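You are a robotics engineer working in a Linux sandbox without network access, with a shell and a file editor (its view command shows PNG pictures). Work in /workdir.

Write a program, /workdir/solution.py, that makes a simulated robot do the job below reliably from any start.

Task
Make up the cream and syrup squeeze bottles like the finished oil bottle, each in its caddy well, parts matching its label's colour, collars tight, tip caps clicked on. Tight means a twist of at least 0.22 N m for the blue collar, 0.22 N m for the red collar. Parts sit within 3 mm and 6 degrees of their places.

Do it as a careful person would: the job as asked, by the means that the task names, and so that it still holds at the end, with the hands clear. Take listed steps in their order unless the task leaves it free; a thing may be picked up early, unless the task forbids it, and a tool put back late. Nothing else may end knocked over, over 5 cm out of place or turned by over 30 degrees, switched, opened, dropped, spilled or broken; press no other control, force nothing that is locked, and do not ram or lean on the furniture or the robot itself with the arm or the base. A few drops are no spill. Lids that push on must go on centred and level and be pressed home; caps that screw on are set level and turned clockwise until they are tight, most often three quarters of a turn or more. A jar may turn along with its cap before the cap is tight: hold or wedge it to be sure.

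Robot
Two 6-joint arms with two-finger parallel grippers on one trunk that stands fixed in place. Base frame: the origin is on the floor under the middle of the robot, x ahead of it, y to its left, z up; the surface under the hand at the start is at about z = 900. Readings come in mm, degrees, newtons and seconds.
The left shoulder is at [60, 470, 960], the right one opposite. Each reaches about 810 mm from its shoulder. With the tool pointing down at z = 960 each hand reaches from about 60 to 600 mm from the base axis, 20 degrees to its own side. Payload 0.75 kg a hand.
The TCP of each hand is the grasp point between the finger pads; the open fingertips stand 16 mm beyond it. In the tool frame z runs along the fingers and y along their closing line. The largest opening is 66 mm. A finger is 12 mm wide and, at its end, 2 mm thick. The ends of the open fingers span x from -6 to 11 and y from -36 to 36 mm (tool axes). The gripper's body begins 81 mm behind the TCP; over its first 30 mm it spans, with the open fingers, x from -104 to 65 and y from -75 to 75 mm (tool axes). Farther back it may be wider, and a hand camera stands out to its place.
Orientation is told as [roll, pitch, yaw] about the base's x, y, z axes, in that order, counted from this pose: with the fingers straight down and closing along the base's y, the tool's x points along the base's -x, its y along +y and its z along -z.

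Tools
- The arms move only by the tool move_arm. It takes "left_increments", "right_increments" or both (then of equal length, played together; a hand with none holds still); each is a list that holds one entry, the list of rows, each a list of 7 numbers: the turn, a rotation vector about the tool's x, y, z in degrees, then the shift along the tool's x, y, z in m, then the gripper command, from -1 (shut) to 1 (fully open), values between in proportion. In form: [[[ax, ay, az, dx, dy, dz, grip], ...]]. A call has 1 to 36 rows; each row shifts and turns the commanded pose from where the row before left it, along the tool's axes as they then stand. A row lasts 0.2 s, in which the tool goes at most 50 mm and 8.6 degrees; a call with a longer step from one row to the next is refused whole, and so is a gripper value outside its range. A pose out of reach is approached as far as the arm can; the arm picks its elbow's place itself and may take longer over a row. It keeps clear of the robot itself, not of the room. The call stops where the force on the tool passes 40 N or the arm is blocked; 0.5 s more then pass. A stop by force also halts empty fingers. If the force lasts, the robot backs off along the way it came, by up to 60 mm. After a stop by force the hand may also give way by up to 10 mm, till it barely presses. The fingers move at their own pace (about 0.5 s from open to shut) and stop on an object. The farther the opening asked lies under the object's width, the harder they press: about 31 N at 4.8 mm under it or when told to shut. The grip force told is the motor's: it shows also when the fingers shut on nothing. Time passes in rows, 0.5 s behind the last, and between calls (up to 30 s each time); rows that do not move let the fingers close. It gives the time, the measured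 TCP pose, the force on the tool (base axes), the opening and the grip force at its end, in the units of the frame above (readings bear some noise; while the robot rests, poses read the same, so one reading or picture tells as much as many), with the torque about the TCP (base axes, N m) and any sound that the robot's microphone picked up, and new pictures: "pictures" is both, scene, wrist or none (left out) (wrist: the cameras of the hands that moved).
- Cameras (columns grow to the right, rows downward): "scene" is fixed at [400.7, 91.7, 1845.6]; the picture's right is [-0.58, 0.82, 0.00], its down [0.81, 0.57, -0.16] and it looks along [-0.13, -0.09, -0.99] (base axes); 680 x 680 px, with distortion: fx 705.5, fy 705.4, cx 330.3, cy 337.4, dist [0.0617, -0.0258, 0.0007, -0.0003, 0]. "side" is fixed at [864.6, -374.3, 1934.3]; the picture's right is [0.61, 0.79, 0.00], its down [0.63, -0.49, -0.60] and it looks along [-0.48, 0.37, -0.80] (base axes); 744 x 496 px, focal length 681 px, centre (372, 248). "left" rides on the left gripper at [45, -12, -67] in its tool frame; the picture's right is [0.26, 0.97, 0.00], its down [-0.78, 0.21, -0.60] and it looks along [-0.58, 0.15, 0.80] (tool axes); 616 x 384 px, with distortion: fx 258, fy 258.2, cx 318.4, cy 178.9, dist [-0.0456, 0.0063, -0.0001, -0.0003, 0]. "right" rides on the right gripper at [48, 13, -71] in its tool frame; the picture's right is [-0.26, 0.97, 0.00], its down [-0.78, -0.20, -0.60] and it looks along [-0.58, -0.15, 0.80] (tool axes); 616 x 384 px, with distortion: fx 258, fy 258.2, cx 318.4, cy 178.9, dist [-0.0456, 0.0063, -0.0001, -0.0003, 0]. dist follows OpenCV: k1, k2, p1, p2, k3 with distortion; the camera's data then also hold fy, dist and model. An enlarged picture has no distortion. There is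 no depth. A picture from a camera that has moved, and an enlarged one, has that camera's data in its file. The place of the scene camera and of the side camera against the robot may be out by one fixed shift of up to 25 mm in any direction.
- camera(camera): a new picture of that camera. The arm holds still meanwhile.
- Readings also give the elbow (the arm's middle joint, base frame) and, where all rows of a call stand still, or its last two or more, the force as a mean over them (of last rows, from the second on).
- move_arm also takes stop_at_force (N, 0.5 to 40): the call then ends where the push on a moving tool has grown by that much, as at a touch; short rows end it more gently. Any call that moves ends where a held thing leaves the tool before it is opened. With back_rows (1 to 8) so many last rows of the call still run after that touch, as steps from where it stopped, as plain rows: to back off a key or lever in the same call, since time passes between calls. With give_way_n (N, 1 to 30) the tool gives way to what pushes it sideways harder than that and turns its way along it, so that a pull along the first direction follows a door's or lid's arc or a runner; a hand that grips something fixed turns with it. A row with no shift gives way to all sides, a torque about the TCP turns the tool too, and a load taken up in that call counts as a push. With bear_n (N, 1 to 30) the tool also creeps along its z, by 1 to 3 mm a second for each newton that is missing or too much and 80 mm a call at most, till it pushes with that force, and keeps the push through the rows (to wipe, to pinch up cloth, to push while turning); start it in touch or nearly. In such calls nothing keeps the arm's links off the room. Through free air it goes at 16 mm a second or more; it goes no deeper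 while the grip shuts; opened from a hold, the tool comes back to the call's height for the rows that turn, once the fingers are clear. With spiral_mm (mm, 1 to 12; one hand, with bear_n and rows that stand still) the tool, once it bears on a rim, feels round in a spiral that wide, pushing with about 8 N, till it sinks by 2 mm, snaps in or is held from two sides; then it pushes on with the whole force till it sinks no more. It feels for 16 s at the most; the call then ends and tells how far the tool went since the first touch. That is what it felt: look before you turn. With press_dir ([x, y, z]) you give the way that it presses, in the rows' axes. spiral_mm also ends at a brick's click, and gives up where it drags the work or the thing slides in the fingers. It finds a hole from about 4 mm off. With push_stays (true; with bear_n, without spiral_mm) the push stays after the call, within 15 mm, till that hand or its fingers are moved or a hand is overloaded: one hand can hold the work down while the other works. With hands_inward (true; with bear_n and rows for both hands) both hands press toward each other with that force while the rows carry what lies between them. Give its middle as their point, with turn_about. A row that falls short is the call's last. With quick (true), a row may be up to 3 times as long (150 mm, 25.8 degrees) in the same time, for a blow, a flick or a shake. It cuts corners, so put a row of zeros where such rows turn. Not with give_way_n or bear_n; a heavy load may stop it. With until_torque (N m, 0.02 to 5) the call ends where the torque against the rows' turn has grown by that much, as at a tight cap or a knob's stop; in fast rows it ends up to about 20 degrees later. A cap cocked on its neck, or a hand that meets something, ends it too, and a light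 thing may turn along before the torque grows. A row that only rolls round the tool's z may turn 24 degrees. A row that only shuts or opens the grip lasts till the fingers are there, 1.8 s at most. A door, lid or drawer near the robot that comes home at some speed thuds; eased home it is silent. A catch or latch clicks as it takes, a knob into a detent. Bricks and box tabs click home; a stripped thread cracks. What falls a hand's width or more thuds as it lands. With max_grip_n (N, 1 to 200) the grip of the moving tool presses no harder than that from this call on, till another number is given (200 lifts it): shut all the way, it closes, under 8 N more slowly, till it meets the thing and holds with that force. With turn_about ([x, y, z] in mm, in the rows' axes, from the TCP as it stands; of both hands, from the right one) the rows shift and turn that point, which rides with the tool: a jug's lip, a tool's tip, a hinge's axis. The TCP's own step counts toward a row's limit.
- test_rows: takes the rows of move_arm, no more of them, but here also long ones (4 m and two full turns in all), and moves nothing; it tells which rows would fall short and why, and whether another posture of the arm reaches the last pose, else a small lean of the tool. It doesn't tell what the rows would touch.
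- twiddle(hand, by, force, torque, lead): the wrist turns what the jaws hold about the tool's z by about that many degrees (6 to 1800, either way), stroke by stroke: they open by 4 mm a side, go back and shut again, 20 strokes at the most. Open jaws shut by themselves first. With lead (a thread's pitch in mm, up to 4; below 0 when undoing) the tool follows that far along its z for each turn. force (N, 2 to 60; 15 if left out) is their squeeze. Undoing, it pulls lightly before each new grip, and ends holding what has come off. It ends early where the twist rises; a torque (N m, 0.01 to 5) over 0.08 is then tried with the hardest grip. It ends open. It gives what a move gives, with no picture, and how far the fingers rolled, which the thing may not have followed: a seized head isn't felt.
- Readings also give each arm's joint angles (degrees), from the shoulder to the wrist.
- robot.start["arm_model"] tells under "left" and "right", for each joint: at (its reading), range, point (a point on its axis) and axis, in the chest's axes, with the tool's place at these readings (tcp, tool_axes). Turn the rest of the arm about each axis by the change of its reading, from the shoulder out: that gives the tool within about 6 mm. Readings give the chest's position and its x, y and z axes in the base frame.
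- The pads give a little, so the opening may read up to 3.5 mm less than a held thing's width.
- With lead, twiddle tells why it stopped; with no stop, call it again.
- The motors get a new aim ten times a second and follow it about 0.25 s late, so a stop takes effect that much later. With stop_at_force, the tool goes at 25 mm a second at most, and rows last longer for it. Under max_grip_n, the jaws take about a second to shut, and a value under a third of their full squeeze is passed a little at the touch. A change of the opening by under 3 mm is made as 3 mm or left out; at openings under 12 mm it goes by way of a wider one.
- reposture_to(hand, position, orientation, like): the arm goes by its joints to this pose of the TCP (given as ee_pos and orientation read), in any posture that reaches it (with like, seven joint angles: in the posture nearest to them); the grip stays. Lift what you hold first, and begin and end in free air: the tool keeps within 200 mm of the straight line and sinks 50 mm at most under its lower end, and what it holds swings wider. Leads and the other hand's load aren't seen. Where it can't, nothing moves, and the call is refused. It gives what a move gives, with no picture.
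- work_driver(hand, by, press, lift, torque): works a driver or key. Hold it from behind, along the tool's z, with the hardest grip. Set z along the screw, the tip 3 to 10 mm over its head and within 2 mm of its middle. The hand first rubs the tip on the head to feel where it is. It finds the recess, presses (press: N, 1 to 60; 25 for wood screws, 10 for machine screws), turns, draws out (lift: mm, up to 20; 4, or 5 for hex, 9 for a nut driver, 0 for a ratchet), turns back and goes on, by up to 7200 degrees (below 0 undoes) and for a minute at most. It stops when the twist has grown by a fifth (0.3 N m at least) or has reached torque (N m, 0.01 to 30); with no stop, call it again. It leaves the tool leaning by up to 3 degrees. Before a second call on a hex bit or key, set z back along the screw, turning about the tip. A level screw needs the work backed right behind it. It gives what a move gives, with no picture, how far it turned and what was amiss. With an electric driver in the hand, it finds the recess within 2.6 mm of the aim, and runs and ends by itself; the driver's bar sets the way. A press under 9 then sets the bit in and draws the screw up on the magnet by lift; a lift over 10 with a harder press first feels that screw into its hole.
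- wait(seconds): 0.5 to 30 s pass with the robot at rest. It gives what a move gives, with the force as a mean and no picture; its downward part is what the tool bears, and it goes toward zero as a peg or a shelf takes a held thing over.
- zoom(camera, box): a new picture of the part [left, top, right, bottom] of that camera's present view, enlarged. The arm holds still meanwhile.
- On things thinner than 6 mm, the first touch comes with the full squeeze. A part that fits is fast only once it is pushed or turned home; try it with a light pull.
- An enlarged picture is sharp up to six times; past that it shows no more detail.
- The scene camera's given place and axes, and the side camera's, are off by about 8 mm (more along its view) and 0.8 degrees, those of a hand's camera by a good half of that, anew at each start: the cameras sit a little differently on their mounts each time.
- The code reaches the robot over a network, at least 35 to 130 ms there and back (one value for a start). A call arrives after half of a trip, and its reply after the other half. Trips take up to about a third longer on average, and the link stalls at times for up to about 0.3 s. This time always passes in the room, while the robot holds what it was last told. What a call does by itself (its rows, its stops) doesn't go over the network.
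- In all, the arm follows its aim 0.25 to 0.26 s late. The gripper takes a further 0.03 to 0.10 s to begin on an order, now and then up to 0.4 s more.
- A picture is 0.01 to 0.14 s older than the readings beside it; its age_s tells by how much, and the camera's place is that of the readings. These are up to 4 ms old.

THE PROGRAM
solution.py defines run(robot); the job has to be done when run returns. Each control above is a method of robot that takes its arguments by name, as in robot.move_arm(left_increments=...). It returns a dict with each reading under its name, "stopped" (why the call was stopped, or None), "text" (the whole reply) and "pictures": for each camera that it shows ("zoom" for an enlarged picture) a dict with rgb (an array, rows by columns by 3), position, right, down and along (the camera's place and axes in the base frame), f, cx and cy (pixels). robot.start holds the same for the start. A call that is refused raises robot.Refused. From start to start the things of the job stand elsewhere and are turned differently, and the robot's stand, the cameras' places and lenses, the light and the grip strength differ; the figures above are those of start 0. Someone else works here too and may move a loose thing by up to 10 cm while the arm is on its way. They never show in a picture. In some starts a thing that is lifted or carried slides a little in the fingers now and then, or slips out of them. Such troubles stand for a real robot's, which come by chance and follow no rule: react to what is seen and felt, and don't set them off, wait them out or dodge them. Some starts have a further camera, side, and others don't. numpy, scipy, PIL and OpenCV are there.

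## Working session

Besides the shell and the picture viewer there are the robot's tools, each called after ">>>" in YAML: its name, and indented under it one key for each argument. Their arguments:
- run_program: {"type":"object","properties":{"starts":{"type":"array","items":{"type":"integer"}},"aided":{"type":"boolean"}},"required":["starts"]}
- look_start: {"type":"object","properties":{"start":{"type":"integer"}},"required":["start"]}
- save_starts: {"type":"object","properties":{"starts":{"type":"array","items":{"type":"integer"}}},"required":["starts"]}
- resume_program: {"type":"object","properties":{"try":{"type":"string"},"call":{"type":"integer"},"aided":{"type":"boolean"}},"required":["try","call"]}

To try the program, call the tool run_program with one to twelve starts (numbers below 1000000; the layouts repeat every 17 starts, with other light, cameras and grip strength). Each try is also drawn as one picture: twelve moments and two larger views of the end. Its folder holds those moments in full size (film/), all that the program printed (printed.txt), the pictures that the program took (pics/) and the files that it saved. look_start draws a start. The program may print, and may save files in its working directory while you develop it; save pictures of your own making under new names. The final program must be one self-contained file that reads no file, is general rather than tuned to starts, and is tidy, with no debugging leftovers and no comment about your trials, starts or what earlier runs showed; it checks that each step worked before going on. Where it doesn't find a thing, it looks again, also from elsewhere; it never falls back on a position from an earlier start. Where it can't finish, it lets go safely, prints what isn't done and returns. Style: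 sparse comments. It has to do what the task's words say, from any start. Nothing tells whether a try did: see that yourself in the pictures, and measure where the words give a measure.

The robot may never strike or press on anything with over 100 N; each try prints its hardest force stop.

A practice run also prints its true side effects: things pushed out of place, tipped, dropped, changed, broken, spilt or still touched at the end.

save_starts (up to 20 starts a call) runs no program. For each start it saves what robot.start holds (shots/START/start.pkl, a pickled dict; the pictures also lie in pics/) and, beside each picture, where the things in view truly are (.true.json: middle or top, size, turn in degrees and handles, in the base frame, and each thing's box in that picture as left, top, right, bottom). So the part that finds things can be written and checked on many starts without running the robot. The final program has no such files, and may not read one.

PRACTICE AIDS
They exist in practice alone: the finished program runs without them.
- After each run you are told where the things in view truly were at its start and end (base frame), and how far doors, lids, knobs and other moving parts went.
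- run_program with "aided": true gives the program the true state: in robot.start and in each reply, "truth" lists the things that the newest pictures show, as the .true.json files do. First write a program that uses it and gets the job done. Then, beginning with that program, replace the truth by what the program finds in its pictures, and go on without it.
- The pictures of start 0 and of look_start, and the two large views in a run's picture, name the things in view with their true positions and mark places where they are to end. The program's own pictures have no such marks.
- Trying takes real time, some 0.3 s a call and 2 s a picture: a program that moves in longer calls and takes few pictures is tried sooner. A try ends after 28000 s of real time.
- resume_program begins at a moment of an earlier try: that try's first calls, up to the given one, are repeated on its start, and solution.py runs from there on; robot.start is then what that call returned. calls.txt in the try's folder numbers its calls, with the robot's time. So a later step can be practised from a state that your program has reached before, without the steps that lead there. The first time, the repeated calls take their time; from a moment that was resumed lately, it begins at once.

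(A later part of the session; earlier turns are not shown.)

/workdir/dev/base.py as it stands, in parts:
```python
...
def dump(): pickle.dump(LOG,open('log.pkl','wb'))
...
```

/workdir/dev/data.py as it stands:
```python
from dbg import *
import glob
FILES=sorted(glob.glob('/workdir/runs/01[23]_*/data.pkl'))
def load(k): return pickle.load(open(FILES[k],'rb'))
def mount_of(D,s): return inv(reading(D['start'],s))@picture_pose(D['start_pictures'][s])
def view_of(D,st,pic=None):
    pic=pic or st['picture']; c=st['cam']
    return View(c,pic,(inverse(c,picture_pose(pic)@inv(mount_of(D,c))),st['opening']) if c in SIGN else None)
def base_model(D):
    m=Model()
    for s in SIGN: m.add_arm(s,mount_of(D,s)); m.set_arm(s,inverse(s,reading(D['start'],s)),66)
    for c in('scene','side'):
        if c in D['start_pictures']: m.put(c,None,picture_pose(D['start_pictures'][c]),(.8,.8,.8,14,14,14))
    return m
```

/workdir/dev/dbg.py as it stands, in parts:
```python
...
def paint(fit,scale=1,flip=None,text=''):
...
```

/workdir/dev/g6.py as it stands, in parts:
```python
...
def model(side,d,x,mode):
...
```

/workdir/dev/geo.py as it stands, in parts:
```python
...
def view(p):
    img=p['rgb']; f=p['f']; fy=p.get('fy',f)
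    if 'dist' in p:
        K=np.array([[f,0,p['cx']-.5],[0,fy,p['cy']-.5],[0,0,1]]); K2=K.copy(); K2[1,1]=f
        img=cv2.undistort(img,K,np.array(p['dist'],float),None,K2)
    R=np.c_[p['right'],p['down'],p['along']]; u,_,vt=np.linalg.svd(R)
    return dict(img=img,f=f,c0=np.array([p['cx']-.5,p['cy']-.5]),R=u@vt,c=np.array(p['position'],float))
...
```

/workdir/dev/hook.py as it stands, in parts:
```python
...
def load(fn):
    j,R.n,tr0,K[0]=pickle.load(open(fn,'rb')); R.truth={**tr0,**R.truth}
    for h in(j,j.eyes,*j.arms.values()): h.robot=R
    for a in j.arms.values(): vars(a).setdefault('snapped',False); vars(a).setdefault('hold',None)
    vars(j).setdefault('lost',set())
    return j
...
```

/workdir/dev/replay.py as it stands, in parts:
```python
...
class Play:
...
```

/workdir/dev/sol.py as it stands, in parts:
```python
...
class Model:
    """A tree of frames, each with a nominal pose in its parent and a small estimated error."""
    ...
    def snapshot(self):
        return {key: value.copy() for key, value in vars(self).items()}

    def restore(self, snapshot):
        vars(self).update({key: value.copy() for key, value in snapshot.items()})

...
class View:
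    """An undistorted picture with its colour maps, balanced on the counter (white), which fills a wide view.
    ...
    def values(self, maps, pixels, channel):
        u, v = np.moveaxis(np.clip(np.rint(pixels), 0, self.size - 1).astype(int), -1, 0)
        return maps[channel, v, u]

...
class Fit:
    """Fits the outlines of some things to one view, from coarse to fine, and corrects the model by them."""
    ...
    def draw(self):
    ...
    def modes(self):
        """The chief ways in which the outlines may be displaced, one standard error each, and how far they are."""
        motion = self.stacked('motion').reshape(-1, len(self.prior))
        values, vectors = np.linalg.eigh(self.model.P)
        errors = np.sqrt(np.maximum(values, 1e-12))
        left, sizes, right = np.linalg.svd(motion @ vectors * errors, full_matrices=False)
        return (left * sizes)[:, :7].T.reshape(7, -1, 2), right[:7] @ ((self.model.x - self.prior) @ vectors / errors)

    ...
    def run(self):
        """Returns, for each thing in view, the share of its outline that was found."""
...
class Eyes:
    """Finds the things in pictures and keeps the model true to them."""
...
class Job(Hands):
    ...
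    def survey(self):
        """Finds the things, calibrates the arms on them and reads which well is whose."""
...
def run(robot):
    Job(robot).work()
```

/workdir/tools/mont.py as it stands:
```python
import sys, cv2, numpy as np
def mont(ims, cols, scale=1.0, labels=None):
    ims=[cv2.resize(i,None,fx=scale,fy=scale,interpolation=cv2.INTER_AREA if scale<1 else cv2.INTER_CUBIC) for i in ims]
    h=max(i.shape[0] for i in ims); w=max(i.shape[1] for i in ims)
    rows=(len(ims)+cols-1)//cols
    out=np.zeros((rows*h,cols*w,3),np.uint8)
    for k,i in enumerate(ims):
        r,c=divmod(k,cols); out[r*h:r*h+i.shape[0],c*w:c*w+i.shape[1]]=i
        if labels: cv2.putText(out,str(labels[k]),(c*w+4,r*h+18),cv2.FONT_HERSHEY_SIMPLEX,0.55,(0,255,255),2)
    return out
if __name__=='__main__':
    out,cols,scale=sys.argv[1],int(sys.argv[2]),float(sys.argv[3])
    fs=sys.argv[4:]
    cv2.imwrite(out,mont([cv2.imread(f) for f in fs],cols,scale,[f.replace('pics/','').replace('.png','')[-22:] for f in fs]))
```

```bash
cd /workdir; ls runs | grep ^025; head -120 runs/025_start226/log.txt | cut -c1-230
```

```text
025_start226
025_start231
025_start307
025_start312
025_start313
025_start314
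025_start315
025_start316
025_start317
025_start318
025_start324
025_start327
[0 0s] cameras ['scene', 'right', 'left', 'side']
[0 0s] == survey  (checkpoint 0) real 0s cpu 2s pics 4
[1 5s]     l 20 [ 230.  450. 1160.    0.   10.] miss [-0.2 -0.8  0.3] turn 0.3 F [ 3.8 -1.7  6. ] Tz 0.05 w65.9 --++-- 
[2 9s]     r 11 [ 230. -450. 1160.   -0.   10.] miss [-2.8  0.7  0.8] turn 0.4 F [ 5.  -1.7  6.8] Tz 0.02 w65.9 +-+--+ 
[3 9s]   pic1 scene  S0 
[4 9s]   pic2 confirm scene caddy [533. 153. 900.] True 0.95
[5 9s]   pic3 confirm scene blue collar [488.74 393.73 900.  ] True 0.73
[6 9s]   pic4 confirm scene red collar [572.71 -26.25 900.  ] True 0.86
[7 9s]   pic5 confirm scene blue nozzle [411.54  12.49 900.  ] True 1.00
[8 9s]   pic6 confirm scene red nozzle [393.97 293.96 900.  ] True 0.98
[9 9s]   pic7 confirm scene red bottle [ 464.84 -109.8   900.  ] True 0.96
[10 9s]   pic8 confirm scene blue cap [384.42  78.87 900.  ] True 1.00
[11 9s]   pic9 confirm scene red cap [433.44 228.55 900.  ] True 1.00
[12 9s]   pic10 side ccad:0.97/10.3 rcol:1.00/13.9 bnoz:0.95/12.1 rnoz:0.94/6.5 rbot:0.83/15.5 bcap:1.00/11.6 rcap:1.00/8.0 S5 FAILED {'blue collar': 1.0}
[13 9s]   pic11 confirm side green oil [559.17 392.27 900.  ] True 0.91
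[14 9s]   pic12 confirm side blue bottle [541.48 296.99 900.  ] True 0.83
[15 24s]     l 9 [ 210.  270. 1160.  -20.   30.] miss [0.6 0.1 1.8] turn 0.2 F [-0.5  4.5 -4.4] Tz 0.08 w65.9 ++---+ 
[16 26s]     l 1 [ 210.  270. 1160.  -20.   30.] miss [0.5 0.3 1.4] turn 0.1 F [-3.9  3.9 -4.2] Tz 0.14 w65.9 -+--+- 
[17 26s]   pic13 left ccad:0.91/5.8 goil:0.64/15.1 bcol:0.99/15.0 rcol:1.00/5.8 bnoz:0.66/10.2 rnoz:0.84/11.8 bbot:0.87/11.5 bcap:1.00/9.8 rcap:1.00/9.4 S10 FAILED {'red bottle': 0.33}
[18 36s]     l 24 [ 260.   90. 1135.    5.   30.] miss [1.52 1.49 0.52] turn 0.6 F [-1.  10.5 -6.8] Tz -0.18 w65.9 ++--++ 
[19 36s]   pic14 left ccad:0.99/3.4 bcol:0.94/3.4 rcol:1.00/3.5 bnoz:0.89/3.5 rnoz:0.83/3.5 bbot:0.69/3.2 rbot:0.90/3.8 bcap:1.00/3.9 rcap:1.00/3.4 S10 
[20 43s]     l 24 [ 420.  340. 1160.  -80.   25.] miss [-0.15  0.54  1.03] turn 0.5 F [-8.8  0.8 -7.8] Tz 0.17 w65.9 -+-++- 
[21 43s]   pic15 left ccad:0.90/6.9 goil:0.95/4.2 rcol:0.95/8.0 bnoz:0.89/8.2 bbot:0.88/6.1 rbot:0.83/9.0 bcap:1.00/7.7 rcap:1.00/6.3 S12 
[21 43s]   pic16 left l-1:1.00/0.0 l1:0.99/0.0 S3 
[22 51s]     l 22 [ 230.  450. 1160.    0.   10.] miss [-0.98  0.86 -1.62] turn 0.6 F [ 5.2 -1.8  4.2] Tz -0.05 w65.9 --+-++ 
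[23 54s]     r 9 [ 210. -270. 1160.   20.   30.] miss [-0.9  1.7  1.8] turn 0.6 F [-0.6 -3.1 -2.8] Tz -0.03 w65.9 ++---+ 
[24 56s]     r 1 [ 210. -270. 1160.   20.   30.] miss [-0.3  0.   1. ] turn 0.3 F [ 0.7 -5.9 -5.8] Tz 0.06 w65.9 ++--++ 
[25 56s]   pic17 right  S33 FAILED {'red collar': 0.45, 'red bottle': 0.89, 'caddy': 0.47, 'blue nozzle': 0.75, 'blue bottle': 0.26, 'red cap': 1.0, 'green oil': 0.11, 'blue collar': 1.0, 'red nozzle': 0.77}
[25 56s]   pic18 retrace right blue collar False 0.00
[25 56s]   pic19 retrace right blue nozzle False 0.10
[25 56s]   pic20 retrace right red nozzle False 0.00
[26 56s]   pic21 confirm right red nozzle [327.36 318.38 916.6 ] False 0.14
[27 56s]   pic22 confirm right red nozzle [485.12 -31.41 916.6 ] False 0.09
[28 56s]   pic23 confirm right red nozzle [728.15 145.67 916.6 ] False 0.12
[28 56s]   pic24 retrace right red bottle False 0.03
[29 56s]   pic25 confirm right red bottle [406.05 -86.86 923.57] False 0.26
[30 56s]   pic26 confirm right red bottle [430.35 -40.71 900.  ] False 0.26
[31 56s]   pic27 confirm right red bottle [684.05 139.96 923.57] False 0.19
[31 56s]   pic28 retrace right red cap False 0.00
[32 56s]   pic29 confirm right red cap [335.26 324.74 907.4 ] False 0.00
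[33 56s]   pic30 confirm right red cap [319.57 329.89 907.4 ] False 0.25
[34 56s]   pic31 confirm right red cap [328.75 332.66 900.  ] False 0.43
[35 56s]   pic32 confirm right red cap [468.9    5.19 907.4 ] False 0.32
[36 94s]     r 24 [ 260.  -90. 1135.   -5.   30.] miss [ 4.24 -1.39  1.5 ] turn 0.6 F [ -1.8 -11.1  -7.8] Tz 0.14 w65.9 ++--++ 
[37 94s]   pic33 right  S0 FAILED {'caddy': 0.64, 'red collar': 1.0}
[37 94s]   pic34 retrace right caddy False 0.38
[38 94s]   pic35 confirm right caddy [632. 219. 900.] False 0.39
[39 94s]   pic36 confirm right caddy [ 569. -360.  900.] False 0.21
[39 94s]   pic37 retrace right blue collar False 0.00
[39 94s]   pic38 retrace right red collar False 0.20
[40 94s]   pic39 confirm right red collar [510.97  46.63 900.  ] False 0.00
[41 94s]   pic40 confirm right red collar [474.09 -39.5  900.  ] False 0.21
[41 94s]   pic41 retrace right blue nozzle False 0.02
[41 94s]   pic42 retrace right red nozzle False 0.00
[42 94s]   pic43 confirm right red nozzle [497.06  47.22 916.6 ] False 0.21
[43 94s]   pic44 confirm right red nozzle [510.28  44.66 900.  ] False 0.23
[44 94s]   pic45 confirm right red nozzle [469.52 -70.4  916.6 ] False 0.28
[44 94s]   pic46 retrace right red bottle False 0.11
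[45 94s]   pic47 confirm right red bottle [496.44 -37.75 923.57] False 0.20
[46 94s]   pic48 confirm right red bottle [432.57 -49.17 900.  ] False 0.29
[47 94s]   pic49 confirm right red bottle [398.97   5.43 923.57] False 0.19
[47 94s]   pic50 retrace right red cap False 0.00
[48 94s]   pic51 confirm right red cap [627.11 227.25 907.4 ] False 0.00
[49 124s]     r 24 [ 420. -340. 1160.   80.   25.] miss [ 0.58 -2.24  2.34] turn 0.9 F [-9.5 -1.3 -8.4] Tz -0.09 w65.9 -+-++- 
[50 124s]   pic52 right  S0 FAILED {'blue cap': 1.0, 'green oil': 0.51, 'blue bottle': 0.9}
[50 124s]   pic53 retrace right caddy True 0.63
[50 124s]   pic54 retrace right green oil False 0.57
[50 124s]   pic55 retrace right blue collar False 0.56
[50 124s]   pic56 retrace right red collar False 0.55
[51 124s]   pic57 confirm right red collar [578.94   4.66 900.  ] False 0.21
[52 124s]   pic58 confirm right red collar [717.88  99.86 900.  ] False 0.22
[53 124s]   pic59 confirm right red collar [500.46 -41.19 900.  ] False 0.62
[53 124s]   pic60 retrace right blue nozzle False 0.51
[54 124s]   pic61 confirm right blue nozzle [498.24 366.74 916.6 ] False 0.14
[55 124s]   pic62 confirm right blue nozzle [427.46  19.61 916.6 ] False 0.16
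[55 124s]   pic63 retrace right red nozzle False 0.53
[56 124s]   pic64 confirm right red nozzle [576.94 -16.08 916.6 ] False 0.30
[57 124s]   pic65 confirm right red nozzle [693.11  85.12 916.6 ] False 0.17
[58 124s]   pic66 confirm right red nozzle [575.62  -1.23 900.  ] False 0.18
[59 124s]   pic67 confirm right red nozzle [413.07 285.36 916.6 ] False 0.04
[59 124s]   pic68 retrace right blue bottle False 0.41
[60 124s]   pic69 confirm right blue bottle [550.12 301.8  923.57] True 0.40
[60 124s]   pic70 retrace right red bottle False 0.38
[61 124s]   pic71 confirm right red bottle [474.69 -95.9  900.  ] False 0.39
[62 124s]   pic72 confirm right red bottle [495.08 -30.15 923.57] False 0.12
[63 124s]   pic73 confirm right red bottle [777.68 203.35 900.  ] False 0.40
[64 124s]   pic74 confirm right red bottle [718.23  82.83 923.57] False 0.12
[65 124s]   pic75 confirm right red bottle [449.04 -26.51 923.57] False 0.11
[65 124s]   pic76 retrace right blue cap False 0.00
[66 124s]   pic77 confirm right blue cap [424.29  35.99 907.4 ] False 0.33
[67 124s]   pic78 confirm right blue cap [431.85  35.34 900.  ] False 0.32
[67 124s]   pic79 retrace right red cap True 0.77
[67 124s]   pic80 right r-1:0.84/0.0 r1:0.84/0.0 S28 
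[68 168s]     r 22 [ 230. -450. 1160.   -0.   10.] miss [-0.97 -0.49 -0.84] turn 0.5 F [4.5 0.5 7.3] Tz 0.04 w65.9 --+-++ 
[69 168s]   pic81 scene ccad:0.97/10.2 S14 FAILED {'blue bottle': 0.42, 'red cap': 1.0}
[70 168s]   pic82 confirm scene blue collar [487.25 374.29 900.  ] True 0.73
[71 168s]   pic83 confirm scene red collar [570.45 -21.   900.  ] True 0.95
[72 168s]   pic84 confirm scene blue nozzle [409.01  14.01 900.  ] True 1.00
[73 168s]   pic85 confirm scene red nozzle [393.52 287.49 900.  ] True 0.98
[74 168s]   pic86 confirm scene red bottle [ 457.17 -117.23  900.  ] True 0.94
[75 168s]   pic87 confirm scene blue cap [380.86  72.85 900.  ] True 1.00
[76 168s]   pic88 confirm scene red cap [432.11 221.98 900.  ] True 1.00
[77 168s]   pic89 scene ccad:0.97/0.2 bcol:1.00/0.3 rcol:0.97/0.2 bnoz:0.96/0.3 rnoz:0.95/0.3 rbot:0.70/0.2 bcap:1.00/0.2 rcap:1.00/0.3 S1 
[78 168s]   pic90 side ccad:0.95/0.4 rcol:1.00/0.3 bnoz:0.98/0.4 rnoz:0.94/0.3 rbot:0.86/0.5 bcap:1.00/0.2 rcap:1.00/0.3 S5 FAILED {'blue collar': 1.0}
[79 168s]   pic91 confirm side green oil [565.05 386.05 900.  ] True 0.94
[80 168s]   pic92 confirm side blue bottle [547.55 291.05 900.  ] True 0.82
[80 168s]   pic93 scene ccad:0.96/0.2 goil:1.00/0.7 bcol:1.00/0.3 rcol:0.97/0.1 bnoz:0.97/0.2 rnoz:0.95/0.3 bbot:0.84/0.6 rbot:0.70/0.1 bcap:1.00/0.2 rcap:1.00/0.2 S3 
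[80 168s] == prepare  (checkpoint 80) real 566s cpu 126s pics 72
[80 168s] == transfer blue bottle {'cost': 2.4, 'side': 'left', 'grip': 78.5, 'tilt': 42.0, 'take': -14.6, 'put': -12.1, 'spot': None} (checkpoint 80) real 575s cpu 134s pics 72
[81 195s]     l 16 [ 464.8  310.9 1076.5  -14.6   42. ] miss [0.86 0.6  1.76] turn 0.4 F [-7.   2.  -1.6] Tz 0.08 w65.9 ++---- 
[82 195s]   pic94 left ccad:0.85/1.2 goil:0.87/1.6 bbot:0.93/1.3 S6 
[83 198s]     l 7 [ 513.3  298.2 1020.7  -14.5   42. ] miss [ 0.73  1.14 -0.64] turn 0.1 F [-8.   2.4  0.5] Tz 0.07 w65.9 -+---+ 
[84 198s]   pic95 left ccad:0.90/0.5 goil:0.85/0.4 bbot:0.90/0.6 S2 
[84 198s]     blue bottle in None local [548.19 289.32 900.  ] lean 0.0 | at [548.19 289.32 900.  ] lean 0.0 | true [546.0, 297.0] z900.0 yaw -105 tilt 0
[85 200s]     l 3 [ 529.5  294.2 1002.2  -14.6   42. ] miss [-0.04 -1.3  -0.39] turn 0.5 F [-8.1  2.1 -0.8] Tz 0.04 w65.9 -+---- 
[86 202s]     l 2 [537.3 292.2 993.3 -14.6  42. ] miss [-0.28 -0.37 -0.74] turn 0.2 F [-7.8  2.5  0.5] Tz 0.05 w65.9 -+---+ 
[87 203s]     l 1 [542.5 290.8 987.3 -14.6  42. ] miss [-0.29 -0.85  0.5 ] turn 0.3 F [-6.4  3.   0.9] Tz 0.09 w65.9 -+---+ 
[89 206s]     l 5 [ 542.5  290.8 1012.3  -14.6   42. ] miss [0.19 0.43 3.99] turn 0.5 F [ 0.7 -0.6 -9.2] Tz -0.05 w46.7 ---++- 
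[90 206s]   pic96 left ccad:0.93/0.4 goil:0.93/0.5 bbot:0.82/0.8 S2 
[90 206s]     blue bottle in left tool local [56.05 -0.61 67.41] lean 137.0 | at [545.58 288.53 921.15] lean 1.5 | true [545.0, 297.0] z921.0 yaw -104 tilt 1
```

```bash
cd /workdir; python3 tools/mont.py view/m.png 2 1.2 runs/025_start226/dbg/013.jpg runs/025_start226/dbg/017.jpg runs/025_start226/dbg/033.jpg runs/025_start226/dbg/052.jpg; grep -n "right\|^\[.*    r " runs/025_start226/log.txt | sed -n 68,110p | cut -c1-200; ls dev; cat dev/dbg.py | head -60
```

```text
91:[67 124s]   pic78 confirm right blue cap [431.85  35.34 900.  ] False 0.32
92:[67 124s]   pic79 retrace right red cap True 0.77
93:[67 124s]   pic80 right r-1:0.84/0.0 r1:0.84/0.0 S28 
94:[68 168s]     r 22 [ 230. -450. 1160.   -0.   10.] miss [-0.97 -0.49 -0.84] turn 0.5 F [4.5 0.5 7.3] Tz 0.04 w65.9 --+-++ 
G.json
G0.json
__pycache__
arm.pkl
base.py
cal0.pkl
cal1.pkl
cal10.pkl
cal11.pkl
cal12.pkl
cal13.pkl
cal14.pkl
cal15.pkl
cal16.pkl
cal2.pkl
cal3.pkl
cal4.pkl
cal5.pkl
cal6.pkl
cal7.pkl
cal8.pkl
cal9.pkl
coll.py
data.py
dbg.py
fake.py
fingers.pkl
g1.py
g2.py
g3.py
g4.py
g5.py
g6.py
g7.py
g8.py
geo.py
hook.py
k1.py
k2.py
k3.py
k4.py
k5.py
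lab.py
lag.npy
log12.pkl
looks.py
m1.py
m2.pkl
m2.py
m3.py
replay.py
res.pkl
s1.py
s2.py
s3.py
s3a.out
s3b.out
scen.py
scen2.py
sol.py
st.pkl
st0.pkl
stair.pkl
t1.py
t10.py
t11.py
t12.py
t13.py
t14.py
t15.out
t15.py
t16.py
t17.py
t18.py
t19.py
t2.py
t20.py
t21.py
t22.py
t23.py
t3.py
t4.py
t5.py
t6.py
t7.py
t8.py
t9.py
v1.py
v2.py
v3.pkl
v3.py
v4.py
v5.py
v6.py
v7.py
v7_0.pkl
v7_1.pkl
v8.py
import os
os.environ.setdefault('OMP_NUM_THREADS','1'); os.environ.setdefault('OPENBLAS_NUM_THREADS','1')
import sys,pickle,time,json
sys.path[:0]=['/workdir/dev','/workdir/tools']
import sol
from sol import *
from mont import mont
np.set_printoptions(precision=2,suppress=True,linewidth=170)
NAMES={'stone caddy':'caddy','cream squeeze bottle':'blue bottle','syrup squeeze bottle':'red bottle','finished oil bottle':'green oil'}
for c in('red','blue'): NAMES.update({c+' nozzle':c+' nozzle',c+' collar':c+' collar',c+' tip cap':c+' cap'})
def truths(tr):
    if isinstance(tr,dict): tr=tr.values()
    return {NAMES[t['name']]:t for t in tr if t['name'] in NAMES}
def paint(fit,scale=1,flip=None,text=''):
    v=fit.view; im=cv2.resize(np.clip(v.image,0,255).astype(np.uint8)[...,::-1].copy(),None,fx=scale,fy=scale,interpolation=cv2.INTER_CUBIC)
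    for n,l in fit.lines.items():
        for u,ch in zip(l.pixels,l.channel): cv2.circle(im,tuple(np.round(((u+.5)*scale-.5)*16).astype(int)),14,(0,255,0) if ch else (255,0,255),-1,cv2.LINE_AA,4)
    flip=v.camera in SIGN if flip is None else flip
    if flip: im=im[::-1,::-1].copy()
    for n,l in fit.lines.items():
        u=l.pixels.mean(0); u=(v.size-u if flip else u)*scale
        if hasattr(l,'quality'): cv2.putText(im,'%.2f'%l.quality,tuple(u.astype(int)),0,0.45,(0,255,255),1,cv2.LINE_AA)
    cv2.putText(im,text,(4,14),0,0.5,(255,255,255),1,cv2.LINE_AA)
    return im
def reading(r,side):
    T=shift(*r[side+'_ee_pos']); T[:3,:3]=Rotation.from_euler('xyz',r[side+'_orientation'],degrees=True).as_matrix()@np.diag([-1.,1,-1]); return T
```

View /workdir/view/m.png

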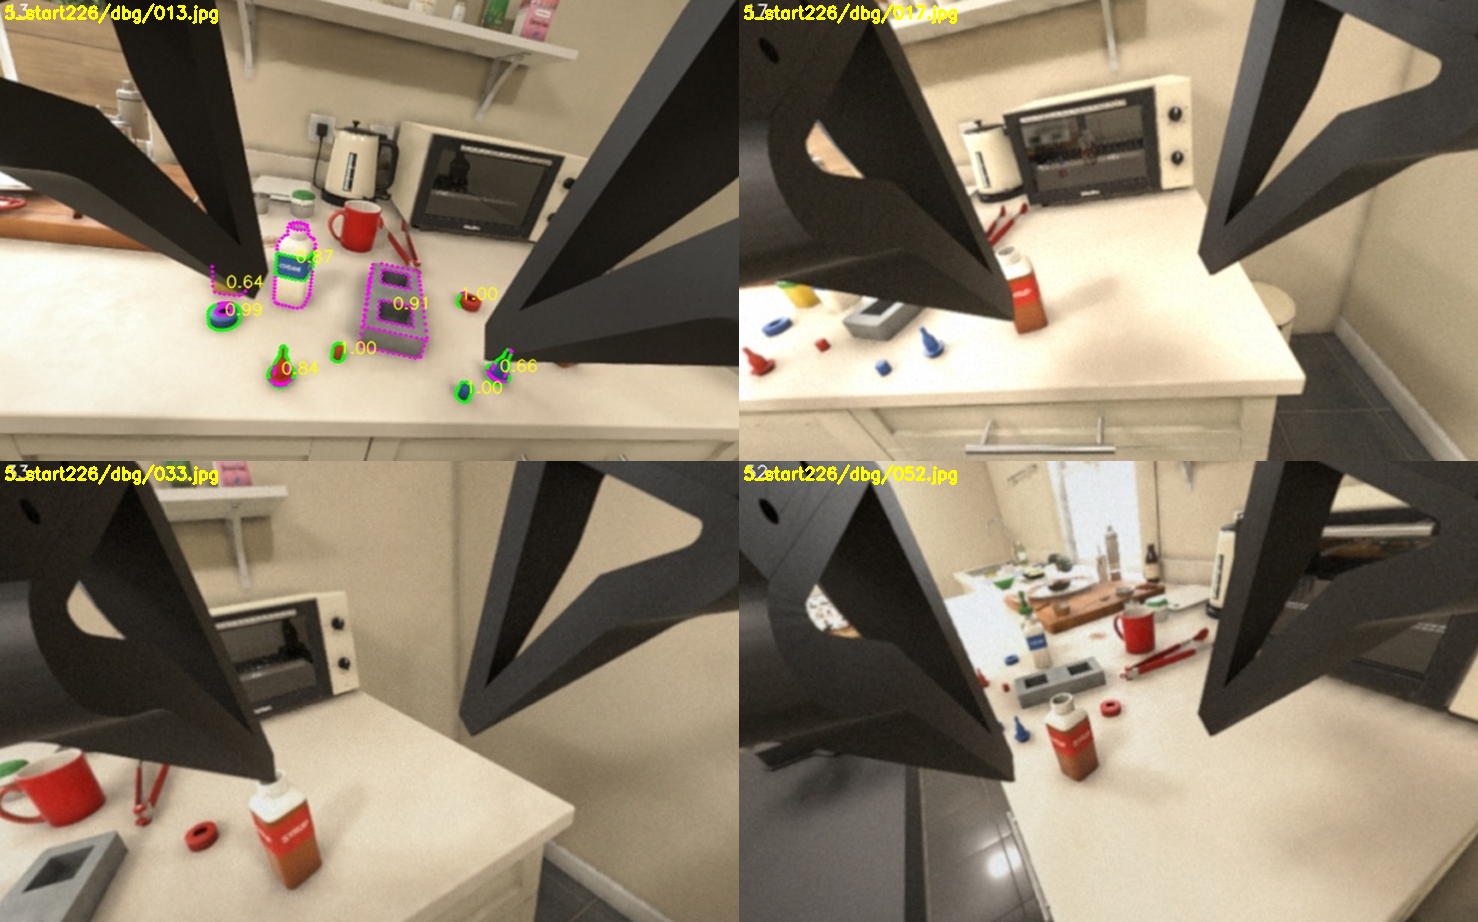

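```bash
cd /workdir; cat dev/replay.py; ls runs/025_start226 | head -40; ls runs/025_start226/pics | head -50; sed -n 1,40p dev/fake.py
```

```text
"""replays recorded tries on the same code and saves the model before each wide look"""
from dbg import *
import glob
from PIL import Image
def pic(fn):
    p=json.load(open(fn[:-4]+'.json')); p['rgb']=np.array(Image.open(fn).convert('RGB')); return p
class Play:
    class Refused(Exception): pass
    def __init__(s,d):
        s.d=d; s.L=pickle.load(open(d+'/log.pkl','rb')); s.n=0; s.truth={}; s.files=iter(sorted((f for f in glob.glob(d+'/pics/*.png') if '/000_' not in f),key=lambda f:int(f.split('/')[-1].split('_')[0])))
        s.start=pickle.load(open(d+'/start.pkl','rb')) if os.path.exists(d+'/start.pkl') else None
    def __getattr__(s,k):
        if k.startswith('__'): raise AttributeError(k)
        def g(**kw):
            k0,kw0,r=s.L[s.n]; s.n+=1; assert k==k0,(s.n,k,k0); r=dict(r)
            if k=='zoom': assert np.abs(np.array(kw['box'])-kw0['box']).max()<3,(s.n,kw,kw0)
            if k!='move_arm': c='zoom' if k=='zoom' else kw['camera']; s.fn=next(s.files); assert s.fn.endswith(c+'.png'),s.fn; r['pictures']={c:pic(s.fn)}
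            if r.get('truth'): s.truth.update(truths(r['truth']))
            return r
        return g
if __name__=='__main__':
  for d in sys.argv[1:]:
    P=Play(d); out=[]
    j,n,tr,_=pickle.load(open(d+'/ck_0.pkl','rb'))
    for h in(j,j.eyes,*j.arms.values()): h.robot=P
    reg=Eyes.register
    def reg2(e,view,names):
        n=P.n; snap=e.model.snapshot(); r=reg(e,view,names)
        if P.L[n-1][0]=='camera' and view.arm and 'finger' not in list(names)[0]:
            snap['P']=snap['P'].astype(np.float64); snap['things']={k:None for k in snap['things']}
            out.append(dict(d=d,n=n,fn=P.fn,cam=view.camera,arm=view.arm,names=list(names),snap=snap,held=[h for h in e.held() if h],truth=dict(P.truth),seen=r[0],failed=r[1]))
        return r
    Eyes.register=reg2
    try: j.work()
    except Exception as e: print('diverged',repr(e))
    Eyes.register=reg
    print(d,P.n,len(P.L),len(out)); pickle.dump(out,open(d+'/looks.pkl','wb'))
calls.txt
ck_0.pkl
ck_110.pkl
ck_136.pkl
ck_163.pkl
ck_292.pkl
ck_319.pkl
ck_335.pkl
ck_367.pkl
ck_394.pkl
ck_422.pkl
ck_531.pkl
ck_559.pkl
ck_576.pkl
ck_80.pkl
dbg
film
film.png
log.pkl
log.txt
pics
printed.txt
solution.py
000_left.json
000_left.png
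000_right.json
000_right.png
000_scene.json
000_scene.png
000_side.json
000_side.png
004_scene.json
004_scene.png
005_zoom.json
005_zoom.png
006_zoom.json
006_zoom.png
007_zoom.json
007_zoom.png
008_zoom.json
008_zoom.png
009_zoom.json
009_zoom.png
010_zoom.json
010_zoom.png
012_zoom.json
012_zoom.png
013_zoom.json
013_zoom.png
014_side.json
014_side.png
015_zoom.json
015_zoom.png
016_zoom.json
016_zoom.png
021_left.json
021_left.png
024_left.json
024_left.png
027_left.json
027_left.png
032_right.json
032_right.png
033_zoom.json
033_zoom.png
035_zoom.json
035_zoom.png
036_zoom.json
036_zoom.png
038_zoom.json
038_zoom.png
039_zoom.json
039_zoom.png
from data import *
class Fake:
    """serves pictures of one recorded station; zooms from its tiles"""
    def __init__(s,D): s.D=D; s.start=dict(D['start'],pictures=dict(D['start_pictures'])); s.zooms=0
    def goto(s,st):
        s.st=st; p=st['picture']; v=view_of(s.D,st); big=cv2.resize(v.image,None,fx=3,fy=3,interpolation=cv2.INTER_CUBIC)
        for t in st['tiles']:
            k=3*p['f']/t['f']; M=np.array([[k,0,3*p['cx']-.5-k*(t['cx']-.5)],[0,k,3*p['cy']-.5-k*(t['cy']-.5)]])
            w=cv2.warpAffine(t['rgb'].astype(np.float32),M,big.shape[1::-1],borderMode=cv2.BORDER_REPLICATE); a=cv2.warpAffine(np.ones(t['rgb'].shape[:2],np.float32),M,big.shape[1::-1])>.2; G=np.polyfit(np.log(w[a][::37].ravel()+8),np.log(big[a][::37].clip(0).ravel()+8),1); big[a]=np.exp(np.polyval(G,np.log(w[a]+8)))-8
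        s.big=big
    def camera(s,camera): return {'pictures':{camera:s.st['picture']}}
    def zoom(s,camera,box):
        s.zooms+=1; p=s.st['picture']; l,t,r,b=box
        return {'pictures':{'zoom':dict({k:p[k] for k in('position','right','down','along')},rgb=s.big[3*t:3*b,3*l:3*r].clip(0,255),f=3*p['f'],cx=3*(p['cx']-l),cy=3*(p['cy']-t))}}
```

```bash
cd /workdir; cat > dev/t24.py <<'E'
from replay import *
d='/workdir/runs/025_start226'
P=Play(d); j,n,tr,_=pickle.load(open(d+'/ck_0.pkl','rb'))
for h in(j,j.eyes,*j.arms.values()): h.robot=P
reg=Eyes.register; out=[]
class Stop(Exception): pass
def reg2(e,view,names):
    if view.camera=='right':
        pickle.dump((e.model.snapshot(),view.picture,view.arm,list(names),P.n),open('/workdir/view/c226.pkl','wb')); raise Stop
    return reg(e,view,names)
Eyes.register=reg2
try: j.survey()
except Stop: print('saved',P.n)
E
cd dev; time python3 t24.py
```

```text
saved 25
real	0m21.042s
user	0m20.071s
sys	0m0.377s
```

```bash
cd /workdir/dev; cat > t25.py <<'E'
from dbg import *
snap,pic,arm,names,n=pickle.load(open('/workdir/view/c226.pkl','rb'))
m=Model(); v=View('right',pic,arm); ims=[]
for k in range(8):
    m.restore(snap); f=Fit(m,v,names)
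    if k==0: f.draw(); ims.append(paint(f,text='prior')); print(np.sqrt((f.modes()[0]**2).sum(2).mean(1)))
    q=f.run(); print({n:round(float(x),2) for n,x in q.items()},round(f.surprise,1))
    print('   ',[round(float(np.degrees(m.x[m.slot['right %d'%k]][a])),1) for k,a in enumerate((2,1,1,2,1,2))], m.x[m.slot['right']][3:], m.x[m.slot['right base']][3:])
    if k<3: ims.append(paint(f))
cv2.imwrite('/workdir/view/m.png',np.vstack([np.hstack(ims[:2]),np.hstack(ims[2:])]))
E
python3 t25.py
```

```text
[27.78 18.69  4.44  1.71  0.67  0.32  0.06]
{'caddy': 1.0, 'blue collar': 1.0, 'red collar': 0.16, 'blue nozzle': 0.85, 'red nozzle': 0.88, 'red bottle': 0.49, 'blue cap': 0.92, 'red cap': 0.74} 6.5
    [-0.2, -0.2, -0.2, 4.1, 1.5, 2.7] [-0.54  1.68 -4.44] [ 1.2  -1.06  1.23]
{'caddy': 1.0, 'blue collar': 1.0, 'red collar': 0.12, 'blue nozzle': 0.86, 'red nozzle': 0.88, 'red bottle': 0.52, 'blue cap': 0.87, 'red cap': 0.74} 6.4
    [-0.2, -0.2, -0.2, 4.1, 1.4, 2.6] [-0.55  1.63 -4.29] [ 1.17 -1.06  1.19]
{'caddy': 1.0, 'blue collar': 1.0, 'red collar': 0.12, 'blue nozzle': 0.85, 'red nozzle': 0.89, 'red bottle': 0.49, 'blue cap': 0.87, 'red cap': 0.74} 6.2
    [-0.2, -0.2, -0.2, 4.1, 1.4, 2.7] [-0.57  1.64 -4.23] [ 1.25 -1.1   1.19]
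{'caddy': 1.0, 'blue collar': 1.0, 'red collar': 0.12, 'blue nozzle': 0.87, 'red nozzle': 0.89, 'red bottle': 0.5, 'blue cap': 0.87, 'red cap': 0.74} 6.2
    [-0.2, -0.2, -0.2, 4.1, 1.4, 2.7] [-0.58  1.61 -4.19] [ 1.2  -1.1   1.17]
{'caddy': 1.0, 'blue collar': 1.0, 'red collar': 0.12, 'blue nozzle': 0.85, 'red nozzle': 0.89, 'red bottle': 0.49, 'blue cap': 0.87, 'red cap': 0.74} 6.2
    [-0.2, -0.2, -0.2, 4.1, 1.4, 2.7] [-0.58  1.64 -4.25] [ 1.24 -1.1   1.19]
{'caddy': 1.0, 'blue collar': 1.0, 'red collar': 0.16, 'blue nozzle': 0.84, 'red nozzle': 0.88, 'red bottle': 0.49, 'blue cap': 0.92, 'red cap': 0.74} 6.2
    [-0.2, -0.2, -0.2, 4.1, 1.4, 2.6] [-0.58  1.64 -4.19] [ 1.26 -1.11  1.18]
{'caddy': 1.0, 'blue collar': 1.0, 'red collar': 0.12, 'blue nozzle': 0.86, 'red nozzle': 0.88, 'red bottle': 0.51, 'blue cap': 0.87, 'red cap': 0.74} 6.5
    [-0.2, -0.2, -0.2, 4.1, 1.5, 2.7] [-0.52  1.66 -4.38] [ 1.19 -1.03  1.22]
{'caddy': 1.0, 'blue collar': 1.0, 'red collar': 0.16, 'blue nozzle': 0.84, 'red nozzle': 0.88, 'red bottle': 0.53, 'blue cap': 0.87, 'red cap': 0.74} 6.4
    [-0.2, -0.2, -0.2, 4.1, 1.5, 2.7] [-0.53  1.76 -4.25] [ 1.45 -1.06  1.27]
```

View /workdir/view/m.png

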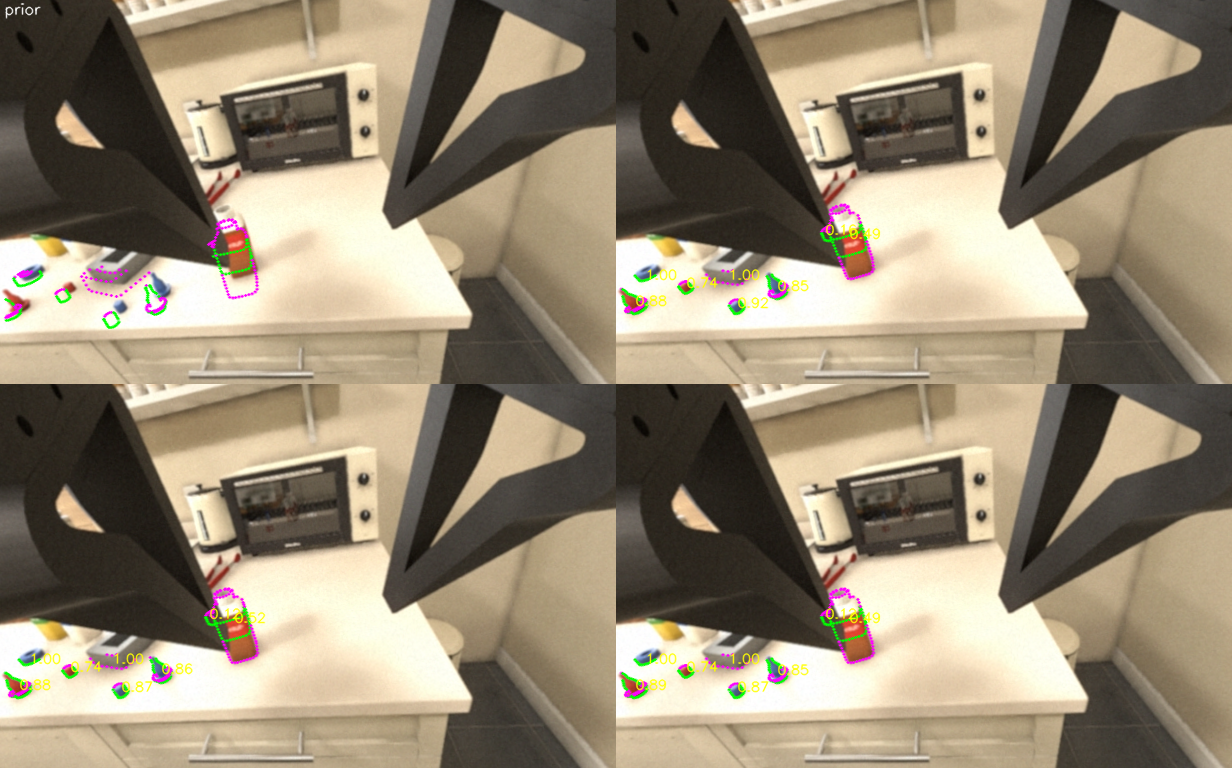

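```bash
cd /workdir/dev; cat > t25.py <<'E'
from dbg import *
snap,pic,arm,names,n=pickle.load(open('/workdir/view/c226.pkl','rb'))
m=Model(); v=View('right',pic,arm); ims=[]
for drop in (['red collar'],['red collar','red bottle']):
  for k in range(6):
    m.restore(snap); f=Fit(m,v,[n for n in names if n not in drop])
    q=f.run(); print({n:round(float(x),2) for n,x in q.items()},round(f.surprise,1))
    if k<2: ims.append(paint(f))
cv2.imwrite('/workdir/view/m.png',np.vstack([np.hstack(ims[:2]),np.hstack(ims[2:])]))
E
python3 t25.py; cat looks.py; ls ../runs/*/looks.pkl
```

```text
{'caddy': 1.0, 'blue collar': 1.0, 'blue nozzle': 0.85, 'red nozzle': 0.89, 'red bottle': 0.51, 'blue cap': 0.87, 'red cap': 0.74} 6.6
{'caddy': 1.0, 'blue collar': 1.0, 'blue nozzle': 0.85, 'red nozzle': 0.89, 'red bottle': 0.5, 'blue cap': 0.87, 'red cap': 0.74} 6.5
{'caddy': 1.0, 'blue collar': 1.0, 'blue nozzle': 0.85, 'red nozzle': 0.89, 'red bottle': 0.5, 'blue cap': 0.92, 'red cap': 0.74} 6.4
{'caddy': 1.0, 'blue collar': 1.0, 'blue nozzle': 0.85, 'red nozzle': 0.89, 'red bottle': 0.51, 'blue cap': 0.92, 'red cap': 0.74} 6.4
{'caddy': 1.0, 'blue collar': 1.0, 'blue nozzle': 0.85, 'red nozzle': 0.89, 'red bottle': 0.51, 'blue cap': 0.87, 'red cap': 0.74} 6.4
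{'caddy': 1.0, 'blue collar': 1.0, 'blue nozzle': 0.84, 'red nozzle': 0.89, 'red bottle': 0.51, 'blue cap': 0.92, 'red cap': 0.74} 6.4
{'caddy': -0.52, 'green oil': -0.63, 'blue collar': -0.56, 'blue nozzle': -0.73, 'red nozzle': -0.46, 'blue bottle': -0.66, 'blue cap': -0.07, 'red cap': -0.63} 47.4
{'caddy': -0.05, 'green oil': 0.09, 'blue collar': 0.02, 'blue nozzle': -0.17, 'red nozzle': 0.0, 'blue bottle': -0.08, 'blue cap': 0.47, 'red cap': -0.08} 28.4
{'caddy': 0.25, 'green oil': 0.25, 'blue collar': 0.22, 'blue nozzle': 0.02, 'red nozzle': 0.19, 'blue bottle': 0.17, 'blue cap': 0.58, 'red cap': 0.06} 19.6
{'caddy': 1.0, 'blue collar': 1.0, 'blue nozzle': 0.86, 'red nozzle': 0.87, 'blue cap': 0.95, 'red cap': 0.74} 8.6
{'caddy': -0.23, 'green oil': -0.27, 'blue collar': -0.17, 'blue nozzle': -0.38, 'red nozzle': -0.18, 'blue bottle': -0.32, 'blue cap': 0.21, 'red cap': -0.26} 35.7
{'caddy': -0.46, 'green oil': -0.46, 'blue collar': -0.36, 'blue nozzle': -0.55, 'red nozzle': -0.35, 'blue bottle': -0.45, 'blue cap': 0.1, 'red cap': -0.45} 41.4
from replay import *
def looks(pat='017*'):
    return [l for f in sorted(glob.glob('/workdir/runs/%s/looks.pkl'%pat)) for l in pickle.load(open(f,'rb'))]
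M0=Model()
for s in SIGN: M0.add_arm(s,np.eye(4))
def setup(l):
    m=Model(); m.restore(l['snap'])
    m.things={k:(M0.things[k] if k in M0.things else (SHAPES[kind_of(k)],colour_of(k))) for k in m.things}
    return m,View(l['cam'],pic(l['fn']),l['arm'])
def crop(fit,name,text='',size=300,fingers=True):
    v=fit.view; l=fit.lines[name]; lo,hi=l.pixels.min(0),l.pixels.max(0); c=(lo+hi)/2; r=max(hi-lo)/2*1.35+12; k=size/2/r
    im=cv2.warpAffine(np.clip(255*(v.image/255).clip(0)**.7,0,255).astype(np.uint8)[...,::-1],np.c_[k*np.eye(2),size/2-k*c],(size,size),flags=cv2.INTER_CUBIC)
    off,found=find_edges(v,l,2); close=found&(abs(off)<max(.9,.35*l.scale)); tint=v.contrast(v.maps,l.pixels,np.clip(l.scale,1.5,4)*l.normals,l.channel)
    for u,ch,cl,t in zip(l.pixels,l.channel,close,tint):
        cv2.circle(im,tuple(np.rint(((u-c)*k+size/2)*16).astype(int)),30,((0,255,0) if t>.3 else (0,255,255)) if cl and ch else (255,255,0) if cl else (255,0,255),-1,cv2.LINE_AA,4)
    if fingers:
        for n,b in visible_bodies(fit.model,v).items():
            if b[1]==DARK:
                a,e=(carry(inv(b[2]),p) for p in b[0].edges(b[2][:3,3]))
                for p,q in zip(a,e):
                    if min(p[2],q[2])>5: cv2.line(im,*[tuple(np.rint((v.project(x)-c)*k+size/2).astype(int).clip(-9999,9999).tolist()) for x in(p,q)],(255,255,255),1,cv2.LINE_AA)
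    im=im[::-1,::-1].copy(); cv2.putText(im,text,(3,12),0,.42,(0,0,0),3,cv2.LINE_AA); cv2.putText(im,text,(3,12),0,.42,(255,255,255),1,cv2.LINE_AA); return im
../runs/017_start205/looks.pkl
../runs/017_start206/looks.pkl
../runs/017_start208/looks.pkl
../runs/017_start214/looks.pkl
../runs/017_start215/looks.pkl
../runs/017_start219/looks.pkl
../runs/019_start208/looks.pkl
../runs/019_start221/looks.pkl
../runs/019_start229/looks.pkl
../runs/019_start232/looks.pkl
../runs/019_start235/looks.pkl
../runs/019_start236/looks.pkl
```

View /workdir/view/m.png

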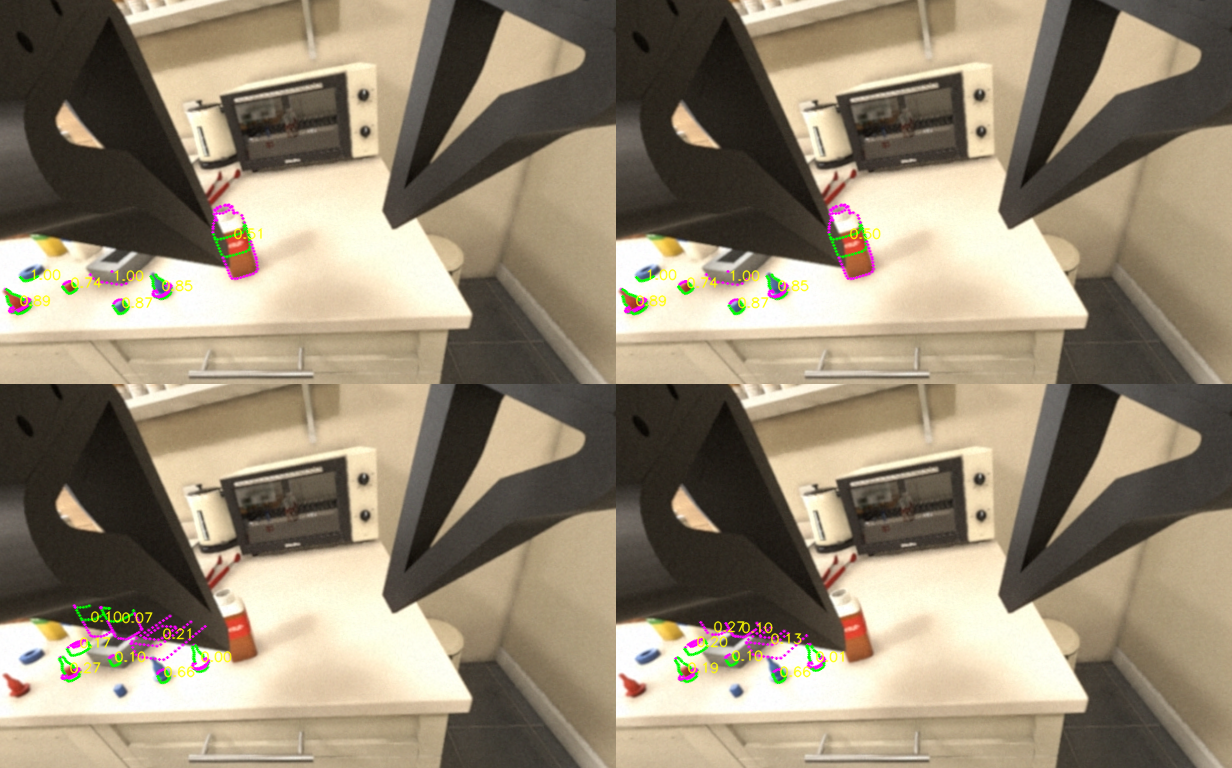

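```bash
cd /workdir; cat > dev/t26.py <<'E'
from replay import *
class Stop(Exception): pass
def cal(j,side): raise Stop
Job.calibrate=cal
for d in sys.argv[1:]:
    try:
        P=Play(d); j,n,tr,_=pickle.load(open(d+'/ck_0.pkl','rb'))
        sol.RANDOM.bit_generator.state=np.random.default_rng(0).bit_generator.state
        for h in(j,j.eyes,*j.arms.values()): h.robot=P
        try: j.survey()
        except Stop: pass
        for h in(j,j.eyes,*j.arms.values()): h.robot=None
        j.eyes.view=None
        pickle.dump(j,open(d+'/pre_cal.pkl','wb')); print(d,P.n,j.eyes.sought,flush=True)
    except Exception as e: print(d,'diverged',repr(e)[:100],flush=True)
E
cd dev; (python3 t26.py ../runs/025_start* > a.out 2>&1 & python3 t26.py ../runs/023_start* > b.out 2>&1; wait); cat a.out b.out
```

```text
../runs/025_start226 14 set()
../runs/025_start231 14 {'blue bottle'}
../runs/025_start307 13 {'blue bottle', 'red bottle', 'green oil'}
../runs/025_start312 17 set()
../runs/025_start313 14 set()
../runs/025_start314 16 set()
../runs/025_start315 13 {'blue bottle'}
../runs/025_start316 18 set()
../runs/025_start317 17 set()
../runs/025_start318 14 {'blue bottle'}
../runs/025_start324 16 set()
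../runs/025_start327 14 {'blue bottle'}
../runs/023_start300 15 set()
../runs/023_start301 15 set()
../runs/023_start302 16 set()
../runs/023_start303 15 set()
../runs/023_start304 16 set()
../runs/023_start305 12 {'blue bottle'}
../runs/023_start306 17 set()
../runs/023_start307 13 {'red bottle', 'green oil'}
../runs/023_start308 16 {'green oil'}
../runs/023_start309 13 set()
../runs/023_start310 16 set()
../runs/023_start311 16 set()
```

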